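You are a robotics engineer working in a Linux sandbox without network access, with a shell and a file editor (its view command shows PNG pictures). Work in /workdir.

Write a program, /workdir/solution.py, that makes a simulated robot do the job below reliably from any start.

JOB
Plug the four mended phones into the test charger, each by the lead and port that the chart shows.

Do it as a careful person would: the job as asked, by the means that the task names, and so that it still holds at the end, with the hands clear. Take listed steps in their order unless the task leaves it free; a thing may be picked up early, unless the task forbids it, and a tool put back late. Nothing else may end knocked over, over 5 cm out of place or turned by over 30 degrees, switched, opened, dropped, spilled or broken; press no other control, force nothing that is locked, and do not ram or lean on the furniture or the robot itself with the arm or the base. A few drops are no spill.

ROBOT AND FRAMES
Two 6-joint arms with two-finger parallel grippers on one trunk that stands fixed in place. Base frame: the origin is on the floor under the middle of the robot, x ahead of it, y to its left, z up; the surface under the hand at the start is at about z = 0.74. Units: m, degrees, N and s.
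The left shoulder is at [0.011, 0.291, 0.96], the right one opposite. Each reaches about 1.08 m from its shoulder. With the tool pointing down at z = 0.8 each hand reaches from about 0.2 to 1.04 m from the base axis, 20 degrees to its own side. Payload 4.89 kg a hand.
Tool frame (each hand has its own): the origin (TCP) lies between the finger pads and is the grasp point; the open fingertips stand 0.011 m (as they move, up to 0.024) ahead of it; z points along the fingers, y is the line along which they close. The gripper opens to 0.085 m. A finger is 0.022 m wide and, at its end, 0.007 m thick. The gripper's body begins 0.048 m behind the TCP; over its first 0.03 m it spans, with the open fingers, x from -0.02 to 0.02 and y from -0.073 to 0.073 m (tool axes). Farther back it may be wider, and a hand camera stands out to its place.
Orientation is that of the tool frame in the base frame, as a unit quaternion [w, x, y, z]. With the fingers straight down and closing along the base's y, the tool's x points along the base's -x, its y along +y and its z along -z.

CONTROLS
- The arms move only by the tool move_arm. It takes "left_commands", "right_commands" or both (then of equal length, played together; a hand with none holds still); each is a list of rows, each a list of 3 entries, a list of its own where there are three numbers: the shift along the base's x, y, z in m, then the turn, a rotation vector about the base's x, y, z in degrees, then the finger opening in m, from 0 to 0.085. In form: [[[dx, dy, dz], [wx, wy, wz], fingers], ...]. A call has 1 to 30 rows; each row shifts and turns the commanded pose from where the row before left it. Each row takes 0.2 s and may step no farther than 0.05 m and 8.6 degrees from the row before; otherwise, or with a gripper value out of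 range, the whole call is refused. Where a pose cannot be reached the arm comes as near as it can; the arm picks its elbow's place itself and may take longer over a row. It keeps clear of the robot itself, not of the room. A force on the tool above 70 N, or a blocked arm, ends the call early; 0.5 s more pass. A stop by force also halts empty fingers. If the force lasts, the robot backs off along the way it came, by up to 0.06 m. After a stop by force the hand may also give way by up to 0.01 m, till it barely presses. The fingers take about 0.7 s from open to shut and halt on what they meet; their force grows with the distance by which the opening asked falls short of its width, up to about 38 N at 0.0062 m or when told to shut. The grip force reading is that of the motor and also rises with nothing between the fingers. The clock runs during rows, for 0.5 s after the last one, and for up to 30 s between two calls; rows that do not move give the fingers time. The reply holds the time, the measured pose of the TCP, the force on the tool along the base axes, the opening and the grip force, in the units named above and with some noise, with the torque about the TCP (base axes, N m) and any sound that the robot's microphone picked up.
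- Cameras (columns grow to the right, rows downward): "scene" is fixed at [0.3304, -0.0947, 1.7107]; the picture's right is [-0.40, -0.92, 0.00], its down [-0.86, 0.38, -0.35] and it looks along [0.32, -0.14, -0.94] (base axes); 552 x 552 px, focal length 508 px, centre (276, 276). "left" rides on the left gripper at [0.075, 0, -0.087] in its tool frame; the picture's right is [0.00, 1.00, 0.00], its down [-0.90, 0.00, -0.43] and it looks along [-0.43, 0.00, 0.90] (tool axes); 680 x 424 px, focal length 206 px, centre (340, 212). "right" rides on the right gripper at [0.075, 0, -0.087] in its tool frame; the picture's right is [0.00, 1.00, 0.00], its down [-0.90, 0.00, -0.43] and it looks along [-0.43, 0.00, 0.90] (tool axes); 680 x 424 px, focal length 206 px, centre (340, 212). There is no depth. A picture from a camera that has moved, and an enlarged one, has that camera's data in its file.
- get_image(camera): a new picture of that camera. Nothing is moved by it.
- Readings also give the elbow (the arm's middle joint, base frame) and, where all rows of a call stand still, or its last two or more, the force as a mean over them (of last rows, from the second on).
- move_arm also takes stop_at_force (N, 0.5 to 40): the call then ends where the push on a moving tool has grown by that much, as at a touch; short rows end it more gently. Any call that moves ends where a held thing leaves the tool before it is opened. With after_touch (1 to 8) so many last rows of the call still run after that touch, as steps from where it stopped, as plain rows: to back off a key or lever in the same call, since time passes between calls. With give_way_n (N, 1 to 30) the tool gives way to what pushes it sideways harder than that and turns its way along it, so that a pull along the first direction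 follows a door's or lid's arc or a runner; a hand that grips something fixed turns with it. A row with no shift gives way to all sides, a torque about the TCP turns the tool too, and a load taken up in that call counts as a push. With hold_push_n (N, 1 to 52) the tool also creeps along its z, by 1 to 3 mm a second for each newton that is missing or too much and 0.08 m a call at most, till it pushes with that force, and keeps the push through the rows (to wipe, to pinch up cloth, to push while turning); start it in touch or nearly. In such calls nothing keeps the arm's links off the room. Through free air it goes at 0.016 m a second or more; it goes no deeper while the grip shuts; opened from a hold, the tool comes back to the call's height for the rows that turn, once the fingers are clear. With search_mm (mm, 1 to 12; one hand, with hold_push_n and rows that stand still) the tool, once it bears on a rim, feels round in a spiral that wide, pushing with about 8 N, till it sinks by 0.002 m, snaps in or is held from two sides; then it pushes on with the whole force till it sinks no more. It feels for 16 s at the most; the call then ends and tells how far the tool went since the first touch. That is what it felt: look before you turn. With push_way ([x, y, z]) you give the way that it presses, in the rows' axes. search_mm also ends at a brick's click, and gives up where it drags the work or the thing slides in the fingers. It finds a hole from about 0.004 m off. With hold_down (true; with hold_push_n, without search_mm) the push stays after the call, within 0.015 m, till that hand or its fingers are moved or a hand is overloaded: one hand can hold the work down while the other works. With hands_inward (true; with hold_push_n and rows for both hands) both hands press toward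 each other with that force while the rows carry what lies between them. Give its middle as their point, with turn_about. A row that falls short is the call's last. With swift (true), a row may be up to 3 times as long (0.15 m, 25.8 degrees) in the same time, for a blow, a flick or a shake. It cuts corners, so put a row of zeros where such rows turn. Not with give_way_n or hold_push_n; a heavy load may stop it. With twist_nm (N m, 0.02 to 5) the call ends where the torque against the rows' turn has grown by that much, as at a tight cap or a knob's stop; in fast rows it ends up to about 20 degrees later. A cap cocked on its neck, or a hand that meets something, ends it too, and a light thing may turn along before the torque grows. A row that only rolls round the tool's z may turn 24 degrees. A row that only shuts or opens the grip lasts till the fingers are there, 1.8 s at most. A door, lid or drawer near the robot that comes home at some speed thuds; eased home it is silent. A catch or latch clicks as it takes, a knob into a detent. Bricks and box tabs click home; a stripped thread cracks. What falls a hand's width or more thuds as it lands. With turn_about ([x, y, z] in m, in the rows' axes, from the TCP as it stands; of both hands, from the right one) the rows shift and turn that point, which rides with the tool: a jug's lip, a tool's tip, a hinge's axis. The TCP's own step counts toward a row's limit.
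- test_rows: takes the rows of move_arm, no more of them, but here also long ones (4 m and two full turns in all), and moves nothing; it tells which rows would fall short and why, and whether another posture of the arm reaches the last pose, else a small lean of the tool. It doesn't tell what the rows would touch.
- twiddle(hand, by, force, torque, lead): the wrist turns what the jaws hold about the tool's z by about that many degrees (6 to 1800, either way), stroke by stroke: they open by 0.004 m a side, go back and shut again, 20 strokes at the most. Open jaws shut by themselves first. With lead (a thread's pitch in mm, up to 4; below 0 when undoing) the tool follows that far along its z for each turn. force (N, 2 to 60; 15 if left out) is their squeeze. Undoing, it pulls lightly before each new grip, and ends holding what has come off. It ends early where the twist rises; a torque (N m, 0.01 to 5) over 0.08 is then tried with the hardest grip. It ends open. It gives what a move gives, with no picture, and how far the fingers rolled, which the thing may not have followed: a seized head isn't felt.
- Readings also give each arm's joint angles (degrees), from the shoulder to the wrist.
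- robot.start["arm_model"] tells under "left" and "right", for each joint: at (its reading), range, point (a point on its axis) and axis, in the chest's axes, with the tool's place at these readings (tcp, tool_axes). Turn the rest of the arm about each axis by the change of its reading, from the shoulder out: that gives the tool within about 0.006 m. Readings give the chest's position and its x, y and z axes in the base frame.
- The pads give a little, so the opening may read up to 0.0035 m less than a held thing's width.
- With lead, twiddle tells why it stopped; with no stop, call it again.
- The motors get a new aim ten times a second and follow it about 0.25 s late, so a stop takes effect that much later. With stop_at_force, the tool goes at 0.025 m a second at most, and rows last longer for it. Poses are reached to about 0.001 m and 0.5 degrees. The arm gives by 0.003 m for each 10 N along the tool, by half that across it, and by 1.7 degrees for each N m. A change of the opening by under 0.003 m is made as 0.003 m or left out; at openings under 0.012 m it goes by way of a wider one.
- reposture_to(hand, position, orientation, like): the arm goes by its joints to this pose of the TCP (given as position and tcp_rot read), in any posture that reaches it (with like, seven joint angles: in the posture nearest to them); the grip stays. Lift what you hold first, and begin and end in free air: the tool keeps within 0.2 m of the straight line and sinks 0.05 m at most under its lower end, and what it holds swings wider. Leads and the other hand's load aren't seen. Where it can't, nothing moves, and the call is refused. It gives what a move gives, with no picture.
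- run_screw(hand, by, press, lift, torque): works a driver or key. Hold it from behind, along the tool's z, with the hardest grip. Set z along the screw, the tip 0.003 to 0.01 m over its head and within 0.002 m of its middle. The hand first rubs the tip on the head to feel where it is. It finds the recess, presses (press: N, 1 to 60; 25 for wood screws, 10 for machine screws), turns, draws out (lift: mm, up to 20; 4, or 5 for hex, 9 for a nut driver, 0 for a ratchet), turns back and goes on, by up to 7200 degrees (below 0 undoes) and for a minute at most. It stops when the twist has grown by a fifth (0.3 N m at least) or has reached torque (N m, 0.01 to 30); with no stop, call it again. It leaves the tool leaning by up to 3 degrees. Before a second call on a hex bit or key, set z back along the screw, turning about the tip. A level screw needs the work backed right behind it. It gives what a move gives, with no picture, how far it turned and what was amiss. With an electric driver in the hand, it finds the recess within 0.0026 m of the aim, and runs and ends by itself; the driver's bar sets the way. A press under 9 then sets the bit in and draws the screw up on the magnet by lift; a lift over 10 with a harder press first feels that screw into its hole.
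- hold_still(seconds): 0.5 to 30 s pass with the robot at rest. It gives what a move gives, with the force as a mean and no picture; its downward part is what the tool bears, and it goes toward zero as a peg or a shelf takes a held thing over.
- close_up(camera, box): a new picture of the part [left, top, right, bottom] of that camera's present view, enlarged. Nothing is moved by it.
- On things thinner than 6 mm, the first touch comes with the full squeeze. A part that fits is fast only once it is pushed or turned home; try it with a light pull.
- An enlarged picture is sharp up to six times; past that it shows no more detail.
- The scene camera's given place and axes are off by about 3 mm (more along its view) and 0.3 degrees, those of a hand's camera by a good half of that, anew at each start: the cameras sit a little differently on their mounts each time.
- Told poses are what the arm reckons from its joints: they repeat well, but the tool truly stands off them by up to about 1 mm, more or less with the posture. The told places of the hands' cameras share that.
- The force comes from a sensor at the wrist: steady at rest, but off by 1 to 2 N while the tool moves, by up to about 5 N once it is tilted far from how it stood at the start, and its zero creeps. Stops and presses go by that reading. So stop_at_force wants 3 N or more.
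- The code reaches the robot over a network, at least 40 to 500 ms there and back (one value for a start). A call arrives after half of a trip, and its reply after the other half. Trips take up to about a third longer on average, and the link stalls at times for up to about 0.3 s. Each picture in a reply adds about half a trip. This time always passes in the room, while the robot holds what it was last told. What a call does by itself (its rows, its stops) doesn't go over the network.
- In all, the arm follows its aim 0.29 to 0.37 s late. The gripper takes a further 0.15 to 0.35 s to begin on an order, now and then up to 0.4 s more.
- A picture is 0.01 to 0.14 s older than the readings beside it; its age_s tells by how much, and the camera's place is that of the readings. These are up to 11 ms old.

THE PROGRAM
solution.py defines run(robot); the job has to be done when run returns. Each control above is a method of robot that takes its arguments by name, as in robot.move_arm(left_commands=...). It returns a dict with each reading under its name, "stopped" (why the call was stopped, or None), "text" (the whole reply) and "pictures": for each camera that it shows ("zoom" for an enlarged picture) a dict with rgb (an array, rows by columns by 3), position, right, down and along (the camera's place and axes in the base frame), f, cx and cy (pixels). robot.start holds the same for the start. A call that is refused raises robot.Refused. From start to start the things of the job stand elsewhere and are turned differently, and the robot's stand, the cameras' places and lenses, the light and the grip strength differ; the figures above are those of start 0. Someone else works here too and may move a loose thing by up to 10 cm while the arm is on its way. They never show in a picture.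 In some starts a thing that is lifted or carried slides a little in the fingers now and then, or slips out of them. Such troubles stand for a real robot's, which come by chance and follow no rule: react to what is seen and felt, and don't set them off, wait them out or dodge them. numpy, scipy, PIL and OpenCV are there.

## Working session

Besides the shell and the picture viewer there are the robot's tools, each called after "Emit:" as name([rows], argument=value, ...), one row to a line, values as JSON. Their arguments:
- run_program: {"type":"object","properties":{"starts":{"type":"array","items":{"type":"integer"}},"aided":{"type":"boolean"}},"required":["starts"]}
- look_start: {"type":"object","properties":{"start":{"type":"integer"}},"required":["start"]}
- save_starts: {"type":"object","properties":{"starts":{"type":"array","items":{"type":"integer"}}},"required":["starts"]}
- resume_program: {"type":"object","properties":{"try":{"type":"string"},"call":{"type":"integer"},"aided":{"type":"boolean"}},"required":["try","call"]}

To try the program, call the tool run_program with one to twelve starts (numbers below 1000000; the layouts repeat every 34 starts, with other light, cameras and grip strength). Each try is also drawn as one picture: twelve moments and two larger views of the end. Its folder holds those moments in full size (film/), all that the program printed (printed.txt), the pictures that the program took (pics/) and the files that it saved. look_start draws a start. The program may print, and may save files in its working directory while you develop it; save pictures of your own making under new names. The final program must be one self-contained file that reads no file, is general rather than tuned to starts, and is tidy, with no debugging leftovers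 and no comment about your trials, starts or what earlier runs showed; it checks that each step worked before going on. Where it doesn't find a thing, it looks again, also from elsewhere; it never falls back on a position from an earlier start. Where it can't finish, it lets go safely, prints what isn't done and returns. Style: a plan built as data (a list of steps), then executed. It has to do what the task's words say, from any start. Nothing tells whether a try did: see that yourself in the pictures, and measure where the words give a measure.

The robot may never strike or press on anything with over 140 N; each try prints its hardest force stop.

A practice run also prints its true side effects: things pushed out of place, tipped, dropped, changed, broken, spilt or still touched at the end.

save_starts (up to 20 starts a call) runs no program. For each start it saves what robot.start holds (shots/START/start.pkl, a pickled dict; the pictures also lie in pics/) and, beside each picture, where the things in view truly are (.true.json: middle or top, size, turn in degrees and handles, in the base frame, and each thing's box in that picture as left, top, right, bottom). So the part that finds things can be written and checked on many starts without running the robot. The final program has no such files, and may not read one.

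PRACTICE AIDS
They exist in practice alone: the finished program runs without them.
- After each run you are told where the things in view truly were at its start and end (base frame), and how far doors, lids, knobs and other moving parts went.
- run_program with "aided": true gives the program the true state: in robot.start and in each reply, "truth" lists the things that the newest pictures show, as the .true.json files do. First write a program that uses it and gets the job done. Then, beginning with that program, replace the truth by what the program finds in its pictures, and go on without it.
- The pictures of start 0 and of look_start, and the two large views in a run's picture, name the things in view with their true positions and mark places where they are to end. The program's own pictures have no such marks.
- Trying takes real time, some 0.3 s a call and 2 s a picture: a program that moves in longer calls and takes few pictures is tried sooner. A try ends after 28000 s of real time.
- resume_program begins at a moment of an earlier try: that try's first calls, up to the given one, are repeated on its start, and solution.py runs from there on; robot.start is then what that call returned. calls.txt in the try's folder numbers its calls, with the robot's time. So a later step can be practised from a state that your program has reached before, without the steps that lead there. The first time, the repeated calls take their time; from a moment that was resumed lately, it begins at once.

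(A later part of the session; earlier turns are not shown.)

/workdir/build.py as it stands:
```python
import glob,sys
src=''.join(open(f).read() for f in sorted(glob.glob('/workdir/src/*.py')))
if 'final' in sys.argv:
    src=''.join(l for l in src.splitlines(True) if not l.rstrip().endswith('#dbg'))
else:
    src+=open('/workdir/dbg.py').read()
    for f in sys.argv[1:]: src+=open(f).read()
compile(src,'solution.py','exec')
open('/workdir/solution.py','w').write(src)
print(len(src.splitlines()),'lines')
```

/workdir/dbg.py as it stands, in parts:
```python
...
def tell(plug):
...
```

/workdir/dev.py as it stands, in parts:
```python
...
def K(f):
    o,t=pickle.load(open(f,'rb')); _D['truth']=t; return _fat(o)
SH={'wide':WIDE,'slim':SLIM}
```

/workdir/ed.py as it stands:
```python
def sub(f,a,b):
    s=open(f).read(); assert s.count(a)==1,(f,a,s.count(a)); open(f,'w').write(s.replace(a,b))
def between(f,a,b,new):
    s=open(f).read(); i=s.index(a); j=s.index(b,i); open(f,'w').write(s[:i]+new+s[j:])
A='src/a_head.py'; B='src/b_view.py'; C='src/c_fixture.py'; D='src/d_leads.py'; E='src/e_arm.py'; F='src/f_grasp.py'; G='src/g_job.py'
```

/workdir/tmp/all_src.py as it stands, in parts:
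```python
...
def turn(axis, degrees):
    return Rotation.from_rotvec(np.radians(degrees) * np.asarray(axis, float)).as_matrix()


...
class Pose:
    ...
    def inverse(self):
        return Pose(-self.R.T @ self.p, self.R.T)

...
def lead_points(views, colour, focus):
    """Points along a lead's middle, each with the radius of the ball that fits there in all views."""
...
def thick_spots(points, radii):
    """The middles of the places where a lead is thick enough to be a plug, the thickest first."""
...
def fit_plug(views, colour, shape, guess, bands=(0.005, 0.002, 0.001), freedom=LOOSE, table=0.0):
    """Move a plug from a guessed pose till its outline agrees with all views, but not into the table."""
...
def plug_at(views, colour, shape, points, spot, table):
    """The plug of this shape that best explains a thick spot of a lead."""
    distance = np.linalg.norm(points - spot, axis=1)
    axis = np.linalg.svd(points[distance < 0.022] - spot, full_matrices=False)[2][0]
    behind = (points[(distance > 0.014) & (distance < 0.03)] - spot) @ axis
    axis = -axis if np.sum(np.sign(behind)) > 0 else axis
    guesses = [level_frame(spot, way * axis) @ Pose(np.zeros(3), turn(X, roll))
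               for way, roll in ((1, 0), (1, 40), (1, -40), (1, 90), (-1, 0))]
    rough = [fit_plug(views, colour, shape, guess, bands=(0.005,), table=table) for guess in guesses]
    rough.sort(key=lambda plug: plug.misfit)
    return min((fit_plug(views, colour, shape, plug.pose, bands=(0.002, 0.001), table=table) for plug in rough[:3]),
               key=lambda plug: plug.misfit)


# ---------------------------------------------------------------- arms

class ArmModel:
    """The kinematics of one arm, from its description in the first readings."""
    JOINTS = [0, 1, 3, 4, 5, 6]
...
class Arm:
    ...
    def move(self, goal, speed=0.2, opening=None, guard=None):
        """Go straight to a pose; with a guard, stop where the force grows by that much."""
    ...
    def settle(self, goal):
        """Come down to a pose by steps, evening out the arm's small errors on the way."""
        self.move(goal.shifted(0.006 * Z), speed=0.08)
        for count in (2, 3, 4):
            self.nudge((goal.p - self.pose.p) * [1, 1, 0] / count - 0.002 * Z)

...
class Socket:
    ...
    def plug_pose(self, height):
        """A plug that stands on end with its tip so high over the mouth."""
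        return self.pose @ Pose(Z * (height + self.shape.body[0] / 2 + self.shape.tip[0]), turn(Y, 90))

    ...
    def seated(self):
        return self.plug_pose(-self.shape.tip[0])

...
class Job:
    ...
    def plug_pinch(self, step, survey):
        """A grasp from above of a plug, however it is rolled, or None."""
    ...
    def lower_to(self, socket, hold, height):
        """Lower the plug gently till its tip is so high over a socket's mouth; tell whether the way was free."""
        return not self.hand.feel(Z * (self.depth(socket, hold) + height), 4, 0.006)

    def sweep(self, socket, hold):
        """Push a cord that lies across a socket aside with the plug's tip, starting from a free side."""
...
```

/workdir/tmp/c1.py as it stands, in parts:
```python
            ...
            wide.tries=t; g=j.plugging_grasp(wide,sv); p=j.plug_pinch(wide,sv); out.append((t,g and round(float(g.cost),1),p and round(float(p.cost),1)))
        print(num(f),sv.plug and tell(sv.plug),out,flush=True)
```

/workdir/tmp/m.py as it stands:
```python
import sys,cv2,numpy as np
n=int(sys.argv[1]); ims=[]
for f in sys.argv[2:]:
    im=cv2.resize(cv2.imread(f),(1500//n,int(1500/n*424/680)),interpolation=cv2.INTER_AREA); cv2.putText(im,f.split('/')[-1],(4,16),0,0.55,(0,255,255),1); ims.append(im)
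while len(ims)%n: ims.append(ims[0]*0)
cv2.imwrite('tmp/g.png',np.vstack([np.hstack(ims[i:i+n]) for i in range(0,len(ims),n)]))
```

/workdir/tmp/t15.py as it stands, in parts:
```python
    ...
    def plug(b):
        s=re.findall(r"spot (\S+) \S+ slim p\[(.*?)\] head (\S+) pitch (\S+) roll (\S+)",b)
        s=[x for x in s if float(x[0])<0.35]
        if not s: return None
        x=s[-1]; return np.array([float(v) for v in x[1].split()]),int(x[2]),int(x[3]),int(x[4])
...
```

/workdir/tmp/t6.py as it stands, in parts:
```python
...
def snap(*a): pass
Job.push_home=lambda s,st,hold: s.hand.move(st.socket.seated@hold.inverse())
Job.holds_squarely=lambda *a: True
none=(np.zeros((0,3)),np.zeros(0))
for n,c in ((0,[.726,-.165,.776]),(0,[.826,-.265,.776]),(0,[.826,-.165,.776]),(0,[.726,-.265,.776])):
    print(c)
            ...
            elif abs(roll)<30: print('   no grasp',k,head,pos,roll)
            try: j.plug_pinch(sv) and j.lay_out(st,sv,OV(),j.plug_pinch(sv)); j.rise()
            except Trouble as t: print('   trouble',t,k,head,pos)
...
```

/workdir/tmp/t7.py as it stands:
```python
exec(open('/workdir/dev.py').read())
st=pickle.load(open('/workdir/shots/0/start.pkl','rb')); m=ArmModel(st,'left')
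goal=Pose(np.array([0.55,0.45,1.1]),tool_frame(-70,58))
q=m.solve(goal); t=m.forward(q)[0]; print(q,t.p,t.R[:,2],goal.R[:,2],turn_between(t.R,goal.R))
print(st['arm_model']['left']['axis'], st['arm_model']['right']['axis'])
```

```bash
cd /workdir && python3 - <<'E'
from ed import *
sub(D,'''               for way, roll in ((1, 0), (1, 40), (1, -40), (1, 90), (-1, 0))]
    rough = [fit_plug(views, colour, shape, guess, bands=(0.005,), table=table) for guess in guesses]
    rough.sort(key=lambda plug: plug.misfit)
    return min((fit_plug(views, colour, shape, plug.pose, bands=(0.002, 0.001), table=table) for plug in rough[:3]),
               key=lambda plug: plug.misfit)
''','''               for way, roll in ((1, 0), (1, 40), (1, -40), (1, 90), (-1, 0))]

    def ranked(poses, bands):
        plugs = [fit_plug(views, colour, shape, pose, bands, table=table) for pose in poses]
        return sorted(plugs, key=lambda plug: plug.misfit)

    best = ranked([plug.pose for plug in ranked(guesses, (0.005,))[:3]], (0.002, 0.001))[0]
    end_for_end = ranked([best.pose @ Pose(np.zeros(3), turn(Z, 180))], (0.002, 0.001))[0]
    FLIPS.append((round(best.misfit, 3), round(end_for_end.misfit, 3)))  #dbg
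    return min(best, end_for_end, key=lambda plug: plug.misfit)
''')
E
echo 'FLIPS = []' >> dbg.py
sed -i 's/out,flush=True)/out,FLIPS,flush=True); FLIPS.clear()/' tmp/c1.py
cat > tmp/c2.py <<'E'
exec(open('/workdir/dev.py').read())
files=sorted(glob.glob('/workdir/runs/03[0134]_*/k*_survey.pkl')); rng=np.random.default_rng(1); rng.shuffle(files); t0=time.time(); res=[]
for f in files:
    if time.time()-t0>420: break
    lead,shape,views,focus=K(f); pts,rad=lead_points(views,lead,focus); ok=(pts[:,2]<0.775); pts,rad=pts[ok],rad[ok]
    for spot in thick_spots(pts,rad)[:2]:
        p=plug_at(views,lead,SH[shape],pts,spot,0.74); a,b=FLIPS[-1]
        if min(a,b)<0.22:
            res.append(b-a)
            if b<a+0.02: print(f,shape,a,b,tell(p),flush=True)
print(len(res),np.percentile(res,[0,2,5,25,50,95]))
E
(timeout 550 python3 tmp/c2.py > tmp/c2.txt 2>&1 &) ; timeout 550 python3 tmp/c1.py 036_start126 400 | tail -13; sleep 300; cat tmp/c2.txt
```

```text
408 wide p[ 0.6012 -0.0814  0.7442] head 63 pitch -1 roll -3 [(1, None, None), (3, None, None), (4, None, None), (5, None, None), (6, 1.5, None)] [(0.134, 0.17), (0.42, 0.486), (0.23, 0.286), (0.149, 0.219), (0.279, 0.281), (0.447, 0.467)]
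447 wide p[ 0.4862 -0.0371  0.7486] head -89 pitch 18 roll 10 [(1, 1.6, None), (3, 1.6, None), (4, 1.6, 3.2), (5, 1.6, 2.5), (6, 1.6, 2.5)] [(0.303, 0.367), (0.432, 0.423), (0.372, 0.354), (0.532, 0.613), (1.0, 1.0), (1.0, 1.0)]
492 wide p[ 0.5668 -0.0496  0.7458] head -51 pitch -4 roll 9 [(1, None, None), (3, None, None), (4, None, 3.6), (5, None, 1.4), (6, None, 0.3)] [(0.127, 0.163), (0.391, 0.438), (0.515, 0.553), (0.491, 0.532), (0.51, 0.507), (0.494, 0.646)]
537 wide p[ 0.6521 -0.0491  0.7447] head -2 pitch 0 roll -7 [(1, None, 6.0), (3, 6.2, 2.5), (4, 3.6, 2.0), (5, 2.8, 2.0), (6, 1.0, 2.0)] [(0.099, 0.108), (0.404, 0.563), (0.256, 0.345), (0.159, 0.226), (0.313, 0.333), (0.21, 0.239)]
582 wide p[ 0.6059 -0.0476  0.7447] head -23 pitch 0 roll -7 [(1, None, 6.3), (3, None, 3.1), (4, None, 2.1), (5, None, 2.1), (6, None, 2.1)] [(0.108, 0.143), (0.381, 0.417), (0.215, 0.223), (0.085, 0.132), (0.655, 0.62), (0.527, 0.723)]
620 wide p[ 0.6551 -0.0461  0.7447] head -0 pitch -4 roll -3 [(1, None, None), (3, None, None), (4, None, None), (5, None, None), (6, None, None)] [(0.195, 0.17), (0.461, 0.44), (0.266, 0.343), (0.129, 0.217), (0.382, 0.404), (0.493, 0.563)]
664 wide p[ 0.6442 -0.0513  0.7452] head -109 pitch 2 roll -6 [(1, None, None), (3, None, None), (4, None, None), (5, 4.6, 1.9), (6, 2.0, 0.4)] [(0.147, 0.225), (0.398, 0.415), (0.203, 0.288), (0.146, 0.256), (0.385, 0.406), (0.516, 0.467)]
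701 wide p[ 0.6057 -0.0618  0.7435] head -148 pitch -0 roll 0 [(1, None, None), (3, None, None), (4, 8.4, None), (5, 3.5, 1.2), (6, 1.7, 0.2)] [(0.156, 0.23), (0.408, 0.412), (0.155, 0.138), (0.161, 0.131), (0.542, 0.548), (0.508, 0.607)]
744 wide p[ 0.5994 -0.0815  0.7432] head -121 pitch 0 roll 0 [(1, None, None), (3, None, None), (4, None, None), (5, None, None), (6, None, None)] [(0.275, 0.208), (0.455, 0.493), (0.221, 0.305), (0.157, 0.256), (0.466, 0.563), (0.531, 0.622)]
781 wide p[ 0.5899 -0.1046  0.7449] head -114 pitch 4 roll -2 [(1, None, None), (3, None, None), (4, None, None), (5, 2.8, None), (6, 1.1, 6.2)] [(0.153, 0.224), (0.391, 0.411), (0.21, 0.277), (0.139, 0.225), (0.398, 0.344), (0.546, 0.599)]
813 wide p[ 0.5089 -0.0956  0.7478] head -18 pitch 0 roll -86 [(1, None, 0.1), (3, None, 0.1), (4, None, 0.1), (5, None, 0.1), (6, None, 0.1)] [(0.188, 0.269), (0.436, 0.517), (0.161, 0.145), (0.178, 0.164), (0.409, 0.458), (0.448, 0.54)]
856 wide p[ 0.5952 -0.12    0.7439] head -114 pitch 2 roll 0 [(1, None, None), (3, None, None), (4, None, None), (5, None, 4.2), (6, None, 2.4)] [(0.234, 0.271), (0.466, 0.453), (0.4, 0.434), (0.444, 0.562), (0.588, 0.739), (0.602, 0.634)]
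885 wide p[ 0.5942 -0.121   0.745 ] head -115 pitch 4 roll 5 [(1, None, None), (3, None, None), (4, 8.6, None), (5, 3.0, None), (6, 0.5, 3.7)] [(0.157, 0.222), (0.399, 0.41), (0.215, 0.283), (0.141, 0.23), (0.4, 0.29), (0.525, 0.549)]
/workdir/runs/030_start41/k034_survey.pkl wide 0.102 0.116 wide p[ 0.7546 -0.2616  0.7493] head 2 pitch -6 roll -90
/workdir/runs/030_start41/k080_survey.pkl wide 0.146 0.151 wide p[ 0.7289 -0.4267  0.7491] head -57 pitch -18 roll 6
/workdir/runs/030_start41/k082_survey.pkl wide 0.127 0.133 wide p[ 0.7292 -0.4265  0.7487] head 123 pitch 22 roll -4
/workdir/runs/030_start41/k082_survey.pkl wide 0.16 0.126 wide p[ 0.7292 -0.4265  0.7487] head 123 pitch 22 roll -4
/workdir/runs/030_start21/k001_survey.pkl wide 0.085 0.104 wide p[ 0.763  -0.2129  0.7445] head 14 pitch 0 roll 1
/workdir/runs/030_start41/k136_survey.pkl slim 0.069 0.089 slim p[ 0.5971 -0.1525  0.7443] head 159 pitch 0 roll -4
/workdir/runs/030_start41/k084_survey.pkl wide 0.14 0.14 wide p[ 0.7289 -0.4267  0.749 ] head -57 pitch -19 roll 7
/workdir/runs/030_start41/k132_survey.pkl slim 0.098 0.103 slim p[ 0.5975 -0.1526  0.7439] head -20 pitch 1 roll 1
/workdir/runs/031_start23/k011_survey.pkl wide 0.161 0.168 wide p[ 0.7132 -0.076   0.7498] head -11 pitch -7 roll 31
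/workdir/runs/030_start41/k037_survey.pkl wide 0.084 0.087 wide p[ 0.7534 -0.2865  0.7495] head -9 pitch -6 roll 85
/workdir/runs/030_start21/k008_survey.pkl slim 0.201 0.213 slim p[ 0.7867 -0.2963  0.7484] head -63 pitch 7 roll 59
/workdir/runs/030_start13/k010_survey.pkl slim 0.212 0.227 slim p[ 0.7324 -0.2404  0.7442] head -49 pitch 3 roll 1
/workdir/runs/030_start13/k026_survey.pkl slim 0.231 0.211 slim p[ 0.7324 -0.2406  0.7447] head 132 pitch 3 roll -7
/workdir/runs/030_start41/k145_survey.pkl slim 0.083 0.098 slim p[ 0.5975 -0.1527  0.7438] head 158 pitch 0 roll 1
/workdir/runs/034_start46/k040_survey.pkl wide 0.112 0.115 wide p[0.7273 0.0257 0.7511] head -3 pitch -4 roll 38
/workdir/runs/030_start41/k081_survey.pkl wide 0.144 0.15 wide p[ 0.7287 -0.4263  0.7495] head 123 pitch 22 roll -6
/workdir/runs/030_start13/k063_survey.pkl slim 0.219 0.233 slim p[ 0.7327 -0.2396  0.7453] head -54 pitch 6 roll 1
/workdir/runs/030_start17/k008_survey.pkl slim 0.191 0.206 slim p[ 0.7362 -0.2022  0.7486] head -62 pitch 7 roll 61
/workdir/runs/030_start41/k135_survey.pkl slim 0.088 0.107 slim p[ 0.5977 -0.1526  0.7437] head 158 pitch 0 roll -1
/workdir/runs/030_start41/k057_survey.pkl wide 0.087 0.101 wide p[ 0.7524 -0.3612  0.7491] head -17 pitch -6 roll 88
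218 [-0.034   0.0037  0.0137  0.035   0.0685  0.1153]
```

```bash
cd /workdir && python3 - <<'E'
from ed import *
sub(D,"    FLIPS.append((round(best.misfit, 3), round(end_for_end.misfit, 3)))  #dbg\n","")
s=open('tmp/t6.py').read()
s=s.replace("j.plug_pinch(sv)","j.plug_pinch(st,sv)").replace("Job.push_home=lambda s,st,hold: s.hand.move(st.socket.seated@hold.inverse())","Job.push_home=lambda s,st,hold: (s.hand.settle(st.socket.plug_pose(.003)@hold.inverse()), s.lower_to(st.socket,hold,.0007), s.sweep(st.socket,hold), s.hand.move(st.socket.seated@hold.inverse()))")
s=s.replace("for n,c in ((0,[.726,-.165,.776]),(0,[.826,-.265,.776]),(0,[.826,-.165,.776]),(0,[.726,-.265,.776])):","for n,c in ((0,[.726,-.165,.776]),):")
open('tmp/t7.py','w').write(s)
E
timeout 550 python3 tmp/t7.py | grep -v post | grep -v press; python3 build.py
```

```text
[0.726, -0.165, 0.776]
   lay 0 77 (-0.13, 0.2) 0 ok 0 clear -0.0
   carry 0 -10 (0, -0.25) 0 unreachable rows 1 clear 0.003
   lay 3 77 (-0.13, 0.2) 0 ok 0 clear -0.0
   lay 2 77 (-0.13, 0.2) 0 ok 0 clear -0.0
   carry 2 -10 (0, -0.25) 0 unreachable rows 1 clear 0.003
1761 lines
```

Emit:
run_program(starts=[126,131,135,128,29,160,165,169])

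```text
start 126: the program ran to its end; ended at 1232 s after 516 calls; force stops 0; side effects: none; picture: runs/037_start126/film.png
truly, at the start (base frame, m): yellow lead middle [0.521, -0.124, 0.743]; wide yellow plug middle [0.619, -0.096, 0.744], turned -89.0 degrees; slim yellow plug middle [0.62, -0.146, 0.745], turned -88.0 degrees; blue lead middle [0.564, -0.17, 0.743]; wide blue plug middle [0.66, -0.205, 0.744], turned -125.0 degrees; slim blue plug middle [0.631, -0.246, 0.744], turned -124.0 degrees; orange lead middle [0.664, -0.454, 0.742]; wide orange plug middle [0.737, -0.383, 0.744], turned -60.0 degrees; slim orange plug middle [0.762, -0.426, 0.744], turned -60.0 degrees; red lead middle [0.559, 0.01, 0.742]; wide red plug middle [0.66, 0.019, 0.744], turned -100.0 degrees; slim red plug middle [0.651, -0.031, 0.744], turned -100.0 degrees; bridge contact middle [0.556, 0.121, 0.755], turned -90.0 degrees; plus contact middle [0.622, 0.121, 0.755], turned -90.0 degrees; green phone middle [0.803, -0.288, 0.816], turned -90.0 degrees; minus contact middle [0.556, 0.169, 0.755], turned -90.0 degrees
truly, at the end (base frame, m): yellow lead middle [0.769, -0.114, 0.85]; wide yellow plug middle [0.726, -0.099, 0.788], turned -91.0 degrees; slim yellow plug middle [0.803, -0.124, 0.899], turned 90.0 degrees; blue lead middle [0.783, -0.066, 0.845]; wide blue plug middle [0.726, -0.143, 0.789], turned 90.0 degrees; slim blue plug middle [0.803, -0.042, 0.899], turned 92.0 degrees; orange lead middle [0.78, -0.256, 0.857]; wide orange plug middle [0.726, -0.187, 0.788], turned 89.0 degrees; slim orange plug middle [0.803, -0.288, 0.899], turned -92.0 degrees; red lead middle [0.753, -0.236, 0.847]; wide red plug middle [0.725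, -0.231, 0.789], turned -90.0 degrees; slim red plug middle [0.803, -0.206, 0.899], turned -90.0 degrees; black phone middle [0.803, -0.206, 0.816], turned -90.0 degrees; green phone middle [0.803, -0.288, 0.816], turned -90.0 degrees; pink phone middle [0.803, -0.124, 0.816], turned -90.0 degrees; white phone middle [0.803, -0.042, 0.816], turned -90.0 degrees
Mishap: the plug sits askew in the fingers.

start 131: the program ran to its end; ended at 1028 s after 385 calls; force stops 0; side effects: none; picture: runs/037_start131/film.png
truly, at the start (base frame, m): yellow lead middle [0.659, -0.211, 0.742]; wide yellow plug middle [0.732, -0.14, 0.744], turned -60.0 degrees; slim yellow plug middle [0.756, -0.184, 0.744], turned -60.0 degrees; blue lead middle [0.636, -0.317, 0.743]; wide blue plug middle [0.728, -0.279, 0.744], turned -82.0 degrees; slim blue plug middle [0.74, -0.328, 0.744], turned -85.0 degrees; orange lead middle [0.608, -0.358, 0.743]; wide orange plug middle [0.704, -0.39, 0.744], turned -122.0 degrees; slim orange plug middle [0.677, -0.432, 0.744], turned -123.0 degrees; red lead middle [0.659, -0.1, 0.742]; wide red plug middle [0.742, -0.041, 0.744], turned -69.0 degrees; slim red plug middle [0.76, -0.088, 0.744], turned -69.0 degrees; minus contact middle [0.656, 0.119, 0.755], turned -90.0 degrees; bridge contact middle [0.656, 0.071, 0.755], turned -90.0 degrees; bridge contact middle [0.722, 0.119, 0.755], turned -90.0 degrees; plus contact middle [0.722, 0.071, 0.755], turned -90.0 degrees
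truly, at the end (base frame, m): yellow lead middle [0.886, -0.136, 0.852]; wide yellow plug middle [0.826, -0.149, 0.788], turned 90.0 degrees; slim yellow plug middle [0.903, -0.174, 0.899], turned 91.0 degrees; blue lead middle [0.881, -0.136, 0.844]; wide blue plug middle [0.826, -0.193, 0.788], turned 90.0 degrees; slim blue plug middle [0.903, -0.092, 0.899], turned 89.0 degrees; orange lead middle [0.878, -0.312, 0.851]; wide orange plug middle [0.826, -0.237, 0.789], turned -90.0 degrees; slim orange plug middle [0.903, -0.338, 0.899], turned -90.0 degrees; red lead middle [0.886, -0.248, 0.848]; wide red plug middle [0.826, -0.281, 0.789], turned 89.0 degrees; slim red plug middle [0.902, -0.256, 0.899], turned 91.0 degrees; black phone middle [0.903, -0.256, 0.816], turned -90.0 degrees; green phone middle [0.903, -0.338, 0.816], turned -90.0 degrees; pink phone middle [0.903, -0.174, 0.816], turned -90.0 degrees; white phone middle [0.903, -0.092, 0.816], turned -90.0 degrees

start 135: the program ran to its end; ended at 963 s after 372 calls; force stops 0; side effects: none; picture: runs/037_start135/film.png
truly, at the start (base frame, m): yellow lead middle [0.617, -0.143, 0.743]; wide yellow plug middle [0.704, -0.079, 0.744], turned -68.0 degrees; slim yellow plug middle [0.711, -0.132, 0.744], turned -65.0 degrees; blue lead middle [0.638, -0.227, 0.744]; wide blue plug middle [0.735, -0.203, 0.744], turned -87.0 degrees; slim blue plug middle [0.737, -0.252, 0.744], turned -94.0 degrees; orange lead middle [0.699, -0.38, 0.742]; wide orange plug middle [0.8, -0.367, 0.744], turned -97.0 degrees; slim orange plug middle [0.794, -0.417, 0.744], turned -97.0 degrees; red lead middle [0.705, 0.027, 0.742]; wide red plug middle [0.806, 0.037, 0.744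], turned -99.0 degrees; slim red plug middle [0.799, -0.013, 0.744], turned -99.0 degrees; bridge contact middle [0.656, 0.121, 0.755], turned -90.0 degrees; minus contact middle [0.656, 0.169, 0.755], turned -90.0 degrees; plus contact middle [0.722, 0.121, 0.755], turned -90.0 degrees; bridge contact middle [0.722, 0.169, 0.755], turned -90.0 degrees
truly, at the end (base frame, m): yellow lead middle [0.874, -0.139, 0.867]; wide yellow plug middle [0.826, -0.099, 0.789], turned 89.0 degrees; slim yellow plug middle [0.903, -0.124, 0.899], turned -93.0 degrees; blue lead middle [0.875, -0.098, 0.866]; wide blue plug middle [0.826, -0.143, 0.789], turned -90.0 degrees; slim blue plug middle [0.903, -0.042, 0.899], turned -90.0 degrees; orange lead middle [0.889, -0.192, 0.872]; wide orange plug middle [0.826, -0.187, 0.789], turned 90.0 degrees; slim orange plug middle [0.903, -0.287, 0.899], turned 90.0 degrees; red lead middle [0.882, -0.194, 0.848]; wide red plug middle [0.826, -0.231, 0.789], turned 89.0 degrees; slim red plug middle [0.901, -0.206, 0.899], turned 92.0 degrees; black phone middle [0.902, -0.206, 0.816], turned -90.0 degrees; green phone middle [0.903, -0.288, 0.816], turned -90.0 degrees; pink phone middle [0.903, -0.124, 0.816], turned -90.0 degrees; white phone middle [0.903, -0.042, 0.816], turned -90.0 degrees

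start 128: the program ran to its end; ended at 1464 s after 674 calls; force stops 0; side effects: none; picture: runs/037_start128/film.png
truly, at the start (base frame, m): yellow lead middle [0.614, -0.175, 0.743]; wide yellow plug middle [0.713, -0.188, 0.744], turned -111.0 degrees; slim yellow plug middle [0.696, -0.238, 0.744], turned -112.0 degrees; blue lead middle [0.659, -0.242, 0.742]; wide blue plug middle [0.761, -0.241, 0.744], turned -105.0 degrees; slim blue plug middle [0.749, -0.29, 0.744], turned -104.0 degrees; orange lead middle [0.603, -0.402, 0.742]; wide orange plug middle [0.702, -0.427, 0.744], turned -119.0 degrees; slim orange plug middle [0.678, -0.471, 0.744], turned -119.0 degrees; red lead middle [0.573, -0.062, 0.742]; wide red plug middle [0.674, -0.076, 0.744], turned -112.0 degrees; slim red plug middle [0.655, -0.122, 0.744], turned -112.0 degrees; bridge contact middle [0.656, 0.021, 0.755], turned -90.0 degrees; minus contact middle [0.656, 0.069, 0.755], turned -90.0 degrees; green phone middle [0.903, -0.388, 0.816], turned -90.0 degrees; plus contact middle [0.722, 0.021, 0.755], turned -90.0 degrees
truly, at the end (base frame, m): yellow lead middle [0.883, -0.169, 0.859]; wide yellow plug middle [0.826, -0.199, 0.789], turned 89.0 degrees; slim yellow plug middle [0.903, -0.223, 0.899], turned 90.0 degrees; blue lead middle [0.883, -0.171, 0.854]; wide blue plug middle [0.826, -0.243, 0.789], turned 90.0 degrees; slim blue plug middle [0.903, -0.141, 0.899], turned 91.0 degrees; orange lead middle [0.864, -0.313, 0.878]; wide orange plug middle [0.826, -0.287, 0.789], turned -90.0 degrees; slim orange plug middle [0.903, -0.388, 0.899], turned -90.0 degrees; red lead middle [0.862, -0.301, 0.852]; wide red plug middle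 [0.826, -0.331, 0.789], turned 89.0 degrees; slim red plug middle [0.903, -0.306, 0.899], turned 90.0 degrees; black phone middle [0.903, -0.306, 0.816], turned -90.0 degrees; green phone middle [0.903, -0.388, 0.816], turned -90.0 degrees; pink phone middle [0.903, -0.224, 0.816], turned -90.0 degrees; white phone middle [0.903, -0.142, 0.816], turned -90.0 degrees

start 29: the program ran to its end; ended at 981 s after 393 calls; force stops 0; side effects: none; picture: runs/037_start29/film.png
truly, at the start (base frame, m): yellow lead middle [0.659, -0.211, 0.742]; wide yellow plug middle [0.732, -0.14, 0.744], turned -60.0 degrees; slim yellow plug middle [0.756, -0.183, 0.744], turned -60.0 degrees; blue lead middle [0.636, -0.317, 0.743]; wide blue plug middle [0.728, -0.279, 0.744], turned -82.0 degrees; slim blue plug middle [0.74, -0.328, 0.744], turned -85.0 degrees; orange lead middle [0.608, -0.358, 0.743]; wide orange plug middle [0.704, -0.39, 0.744], turned -122.0 degrees; slim orange plug middle [0.677, -0.432, 0.744], turned -123.0 degrees; red lead middle [0.659, -0.1, 0.742]; wide red plug middle [0.742, -0.041, 0.744], turned -69.0 degrees; slim red plug middle [0.76, -0.087, 0.744], turned -69.0 degrees; bridge contact middle [0.656, 0.071, 0.755], turned -90.0 degrees; minus contact middle [0.656, 0.119, 0.755], turned -90.0 degrees; plus contact middle [0.722, 0.071, 0.755], turned -90.0 degrees; bridge contact middle [0.722, 0.119, 0.755], turned -90.0 degrees
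truly, at the end (base frame, m): yellow lead middle [0.886, -0.147, 0.85]; wide yellow plug middle [0.826, -0.149, 0.789], turned 89.0 degrees; slim yellow plug middle [0.903, -0.173, 0.899], turned 90.0 degrees; blue lead middle [0.877, -0.145, 0.848]; wide blue plug middle [0.826, -0.193, 0.788], turned 89.0 degrees; slim blue plug middle [0.903, -0.092, 0.899], turned 89.0 degrees; orange lead middle [0.877, -0.312, 0.848]; wide orange plug middle [0.826, -0.237, 0.788], turned -90.0 degrees; slim orange plug middle [0.903, -0.338, 0.899], turned -90.0 degrees; red lead middle [0.889, -0.251, 0.842]; wide red plug middle [0.826, -0.281, 0.789], turned 89.0 degrees; slim red plug middle [0.903, -0.256, 0.899], turned 91.0 degrees; black phone middle [0.903, -0.256, 0.816], turned -90.0 degrees; green phone middle [0.903, -0.338, 0.816], turned -90.0 degrees; pink phone middle [0.903, -0.174, 0.816], turned -90.0 degrees; white phone middle [0.903, -0.092, 0.816], turned -90.0 degrees

start 160: the program ran to its end; ended at 928 s after 423 calls; force stops 0; side effects: none; picture: runs/037_start160/film.png
truly, at the start (base frame, m): yellow lead middle [0.521, -0.124, 0.743]; wide yellow plug middle [0.619, -0.096, 0.744], turned -89.0 degrees; slim yellow plug middle [0.62, -0.146, 0.745], turned -88.0 degrees; blue lead middle [0.564, -0.17, 0.743]; wide blue plug middle [0.66, -0.205, 0.744], turned -125.0 degrees; slim blue plug middle [0.631, -0.246, 0.744], turned -124.0 degrees; orange lead middle [0.665, -0.454, 0.742]; wide orange plug middle [0.737, -0.383, 0.744], turned -60.0 degrees; slim orange plug middle [0.762, -0.426, 0.744], turned -60.0 degrees; red lead middle [0.559, 0.01, 0.742]; wide red plug middle [0.66, 0.019, 0.744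], turned -100.0 degrees; slim red plug middle [0.651, -0.03, 0.744], turned -100.0 degrees; bridge contact middle [0.556, 0.121, 0.755], turned -90.0 degrees; plus contact middle [0.622, 0.121, 0.755], turned -90.0 degrees; minus contact middle [0.556, 0.169, 0.755], turned -90.0 degrees; bridge contact middle [0.622, 0.169, 0.755], turned -90.0 degrees
truly, at the end (base frame, m): yellow lead middle [0.769, -0.114, 0.849]; wide yellow plug middle [0.726, -0.099, 0.788], turned -90.0 degrees; slim yellow plug middle [0.803, -0.124, 0.899], turned 89.0 degrees; blue lead middle [0.783, -0.064, 0.846]; wide blue plug middle [0.726, -0.143, 0.789], turned 89.0 degrees; slim blue plug middle [0.803, -0.042, 0.899], turned 90.0 degrees; orange lead middle [0.779, -0.256, 0.857]; wide orange plug middle [0.726, -0.187, 0.789], turned 88.0 degrees; slim orange plug middle [0.803, -0.288, 0.899], turned -90.0 degrees; red lead middle [0.766, -0.201, 0.849]; wide red plug middle [0.726, -0.231, 0.789], turned 90.0 degrees; slim red plug middle [0.803, -0.206, 0.899], turned 90.0 degrees; black phone middle [0.803, -0.206, 0.816], turned -90.0 degrees; green phone middle [0.803, -0.288, 0.816], turned -90.0 degrees; pink phone middle [0.803, -0.124, 0.816], turned -90.0 degrees; white phone middle [0.803, -0.042, 0.816], turned -90.0 degrees

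start 165: the program ran to its end; ended at 1080 s after 493 calls; force stops 0; side effects: none; picture: runs/037_start165/film.png
truly, at the start (base frame, m): yellow lead middle [0.659, -0.211, 0.742]; wide yellow plug middle [0.732, -0.14, 0.744], turned -60.0 degrees; slim yellow plug middle [0.756, -0.183, 0.744], turned -60.0 degrees; blue lead middle [0.636, -0.317, 0.743]; wide blue plug middle [0.728, -0.279, 0.744], turned -82.0 degrees; slim blue plug middle [0.74, -0.328, 0.744], turned -85.0 degrees; orange lead middle [0.608, -0.358, 0.743]; wide orange plug middle [0.704, -0.39, 0.744], turned -122.0 degrees; slim orange plug middle [0.677, -0.432, 0.744], turned -123.0 degrees; red lead middle [0.659, -0.1, 0.742]; wide red plug middle [0.742, -0.041, 0.744], turned -69.0 degrees; slim red plug middle [0.76, -0.087, 0.744], turned -69.0 degrees; bridge contact middle [0.656, 0.071, 0.755], turned -90.0 degrees; minus contact middle [0.656, 0.119, 0.755], turned -90.0 degrees; plus contact middle [0.722, 0.071, 0.755], turned -90.0 degrees; bridge contact middle [0.722, 0.119, 0.755], turned -90.0 degrees
truly, at the end (base frame, m): yellow lead middle [0.878, -0.208, 0.862]; wide yellow plug middle [0.826, -0.148, 0.789], turned 90.0 degrees; slim yellow plug middle [0.903, -0.173, 0.899], turned -91.0 degrees; blue lead middle [0.865, -0.148, 0.85]; wide blue plug middle [0.826, -0.192, 0.788], turned 90.0 degrees; slim blue plug middle [0.903, -0.092, 0.899], turned 90.0 degrees; orange lead middle [0.878, -0.311, 0.847]; wide orange plug middle [0.826, -0.237, 0.788], turned -91.0 degrees; slim orange plug middle [0.903, -0.338, 0.899], turned -91.0 degrees; red lead middle [0.873, -0.254, 0.845]; wide red plug middle [0.826, -0.281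, 0.789], turned 89.0 degrees; slim red plug middle [0.902, -0.256, 0.899], turned 90.0 degrees; black phone middle [0.903, -0.256, 0.816], turned -90.0 degrees; green phone middle [0.903, -0.338, 0.816], turned -90.0 degrees; pink phone middle [0.903, -0.174, 0.816], turned -90.0 degrees; white phone middle [0.903, -0.092, 0.816], turned -90.0 degrees
Mishap: the plug sits askew in the fingers.

start 169: the program ran to its end; ended at 1738 s after 739 calls; force stops 0; side effects: none; picture: runs/037_start169/film.png
truly, at the start (base frame, m): yellow lead middle [0.617, -0.143, 0.743]; wide yellow plug middle [0.704, -0.078, 0.744], turned -68.0 degrees; slim yellow plug middle [0.711, -0.131, 0.744], turned -65.0 degrees; blue lead middle [0.638, -0.227, 0.744]; wide blue plug middle [0.735, -0.202, 0.744], turned -87.0 degrees; slim blue plug middle [0.737, -0.251, 0.744], turned -94.0 degrees; orange lead middle [0.699, -0.38, 0.742]; wide orange plug middle [0.8, -0.367, 0.744], turned -97.0 degrees; slim orange plug middle [0.794, -0.417, 0.744], turned -97.0 degrees; red lead middle [0.705, 0.027, 0.742]; wide red plug middle [0.806, 0.037, 0.744], turned -99.0 degrees; slim red plug middle [0.799, -0.012, 0.744], turned -99.0 degrees; bridge contact middle [0.656, 0.121, 0.755], turned -90.0 degrees; plus contact middle [0.722, 0.121, 0.755], turned -90.0 degrees; minus contact middle [0.656, 0.169, 0.755], turned -90.0 degrees; bridge contact middle [0.722, 0.169, 0.755], turned -90.0 degrees
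truly, at the end (base frame, m): yellow lead middle [0.867, -0.08, 0.861]; wide yellow plug middle [0.826, -0.098, 0.788], turned 90.0 degrees; slim yellow plug middle [0.903, -0.123, 0.899], turned 90.0 degrees; blue lead middle [0.875, -0.104, 0.873]; wide blue plug middle [0.826, -0.143, 0.788], turned -90.0 degrees; slim blue plug middle [0.903, -0.042, 0.899], turned -90.0 degrees; orange lead middle [0.882, -0.196, 0.868]; wide orange plug middle [0.826, -0.187, 0.789], turned 91.0 degrees; slim orange plug middle [0.903, -0.288, 0.899], turned 91.0 degrees; red lead middle [0.881, -0.191, 0.851]; wide red plug middle [0.826, -0.23, 0.788], turned 90.0 degrees; slim red plug middle [0.903, -0.206, 0.899], turned 89.0 degrees; black phone middle [0.903, -0.206, 0.816], turned -90.0 degrees; green phone middle [0.903, -0.288, 0.816], turned -90.0 degrees; pink phone middle [0.903, -0.124, 0.816], turned -90.0 degrees; white phone middle [0.903, -0.042, 0.816], turned -90.0 degrees
Mishap: the plug does not go in.
Mishap: the fingers did not get the plug by its sides.
```

```bash
cd /workdir; cp -r src tmp/src_037; for s in 126 131 135 128 29 160 165 169; do echo "== $s"; awk '/STEP/{st=$0} /blocked/{print st; n=9} n>0{if($0!~/kept|covered|tilt/)print substr($0,1,110); n--}' runs/037_start$s/log.txt; grep -E "TROUBLE|  arm " runs/037_start$s/log.txt | cut -c1-140; done; ls runs/037_*/w*.jpg
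```

```text
== 126
  TROUBLE the plug sits askew in the fingers
== 131
== 135
== 128
  arm pop None
== 29
== 160
== 165
STEP the red lead into the black phone 0 (549.1, 37, 245)
  blocked -1.3
  sweep [0.    0.013 0.   ] -1.8
  swept [-1.4  0.5 -0.2]
  push 20 [ 2.7  0.2 -0.4] None 0.0131
  push 34 [ 6.1  0.5 -0.9] snap 0.0128
  review the red lead into the black phone 0.25 [-2.  -0.1 -2.5]
review []
  TROUBLE the plug sits askew in the fingers
== 169
  TROUBLE the plug does not go in
  TROUBLE the fingers did not get the plug by its sides
  arm thud None
runs/037_start165/w030_before.jpg
runs/037_start165/w031_after.jpg
```

```bash
cd /workdir && grep -B28 -A3 "does not go in" runs/037_start169/log.txt | cut -c1-130; grep -A24 "yellow lead into port 1 0" runs/037_start131/log.txt | grep -E "push|lane"; grep -A24 "yellow lead into port 1 0" runs/037_start135/log.txt | grep -E "push|lane"; grep -B3 -A12 "arm thud" runs/037_start169/log.txt | cut -c1-130; grep -E "STEP|TROUBLE|lay_out|plug_again" runs/037_start169/log.txt | cut -c1-70 | tail -32
```

```text
review []
  covered yellow 1
  covered blue 1
STEP the yellow lead into port 1 0 (466.9, 23, 206)
  kept 21 survey
  spot 0.08 0.38 wide p[ 0.7031 -0.0784  0.7442] head 22 pitch 0 roll 0
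  spot 0.25 0.15 wide p[ 0.7105 -0.131   0.7452] head 25 pitch 0 roll 90
  spot 0.08 0.37 wide p[ 0.703  -0.0784  0.7443] head 22 pitch 0 roll -0
  grasp (np.float64(0.9), 0.029)
  hover 0.07 wide p[ 0.7032 -0.0783  0.7442] head 22 pitch 0 roll 0
  closed 0.0172 [-0.9  0.4 -0.3]
  lane 0.0 0.035
  kept 24 inspect
  tilt [-0.1 -1.1  0. ]
  inspect [0.04 0.1 ] [ 0.3  0.1 -0.6] [-0.2 -0.  -0. ] wide p[ 0.8254 -0.0978  0.8231] head -62 pitch -90 roll -52
  push 20 [0.4 2.6 0.5] None 0.0168
  push 20 [0.5 3.1 0.6] None 0.0168
  push 20 [0.9 2.2 1.6] None 0.0168
  push 20 [ 0.2  3.3 -0.4] None 0.0168
  push 20 [0.6 2.  2.2] None 0.0168
  kept 26 inspect
  tilt [ 0.  -1.1  0. ]
  inspect [0.04 0.1 ] [-0.   0.2  0.1] [-0.  -0.1 -0. ] wide p[ 0.8258 -0.0973  0.823 ] head -20 pitch -90 roll -17
  push 20 [0.2 2.  0.8] None 0.0168
  push 20 [0.6 3.9 0.9] None 0.0168
  push 20 [1.  1.7 0.8] None 0.0168
  push 20 [-0.9 -0.2 -2.2] None 0.0168
  push 20 [1.  1.9 3.3] None 0.0168
  TROUBLE the plug does not go in
review ['the yellow lead into port 1']
review ['the yellow lead into port 1']
  covered yellow 0
  lane -0.04 0.035
  push 20 [ 1.5 -1.1  0.6] None 0.0167
  push 34 [10.3 -0.1 -0.4] snap 0.0167
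  push 40 [10.   0.4 -1.1] None 0.0167
  lane 0.06 0.035
  push 20 [ 9.8  0.3 -0.8] snap 0.0167
  lane 0.0 0.035
  push 20 [ 9.9  0.1 -0.4] snap 0.0168
  lay_out 0.0 0.2
  closed 0.0168 [-0.1 -0.  -0.3]
  lay_pose [-0.13   0.1   -0.036] 0 0
  arm thud None
review ['the yellow lead into port 1']
review ['the yellow lead into port 1']
  covered yellow 0
  covered blue 0
STEP the blue lead into port 2 0 (997.9, 70, 434)
  kept 41 survey
  spot 0.07 0.35 wide p[ 0.6611 -0.1432  0.7441] head -155 pitch 0 roll 0
  spot 0.22 0.12 wide p[ 0.751  -0.228   0.7476] head -111 pitch -0 roll -84
  kept 42 survey
  spot 0.07 0.34 wide p[ 0.6612 -0.1431  0.7441] head -155 pitch 0 roll 0
  spot 0.23 0.14 wide p[ 0.7549 -0.23    0.7444] head -110 pitch 0 roll -4
  grasp (np.float64(1.1), 0.029)
STEP the orange lead into port 3 0 (64.2, 4, 49)
STEP the orange lead into the green phone 0 (176.3, 10, 89)
STEP the red lead into port 4 0 (262.3, 13, 129)
STEP the red lead into the black phone 0 (386.9, 20, 168)
STEP the yellow lead into port 1 0 (466.9, 23, 206)
  TROUBLE the plug does not go in
STEP the yellow lead into port 1 1 (662.1, 34, 293)
  lay_out 0.0 1.1
STEP the yellow lead into port 1 2 (752.6, 41, 329)
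  lay_out 0.0 0.5
STEP the yellow lead into port 1 3 (843.5, 52, 365)
  TROUBLE the fingers did not get the plug by its sides
STEP the yellow lead into port 1 4 (904.4, 61, 398)
  lay_out 0.0 0.2
STEP the blue lead into port 2 0 (997.9, 70, 434)
STEP the blue lead into the white phone 0 (1119.1, 81, 484)
STEP the yellow lead into port 1 5 (1204.7, 84, 526)
STEP the yellow lead into port 1 6 (1386.3, 103, 600)
  lay_out 0.0 2.0
STEP the yellow lead into port 1 7 (1478.2, 112, 630)
STEP the yellow lead into the pink phone 0 (1604.6, 121, 675)
  lay_out 0.0 0.0
STEP the yellow lead into the pink phone 1 (1658.4, 124, 703)
```

```bash
cd /workdir && ls runs/037_start169/pics/*.png | sed 's/.*\///' | awk -F_ '$1>=225 && $1<=325' | tr '\n' ' '; P(){ s=$1; shift; for n in "$@"; do echo runs/037_start$s/pics/${n}_zoom.png; done; }; L(){ ls runs/037_start$1/pics/*.png | awk -F/ -v a=$2 -v b=$3 '{split($NF,x,"_"); if (x[1]>=a && x[1]<=b) print}'; }; python3 tmp/m.py 3 $(L 169 238 330 | head -9)
```

```text
239_zoom.png 241_zoom.png 243_zoom.png 245_zoom.png 247_zoom.png 249_zoom.png 253_zoom.png 267_zoom.png 268_zoom.png 290_zoom.png 291_zoom.png 
```

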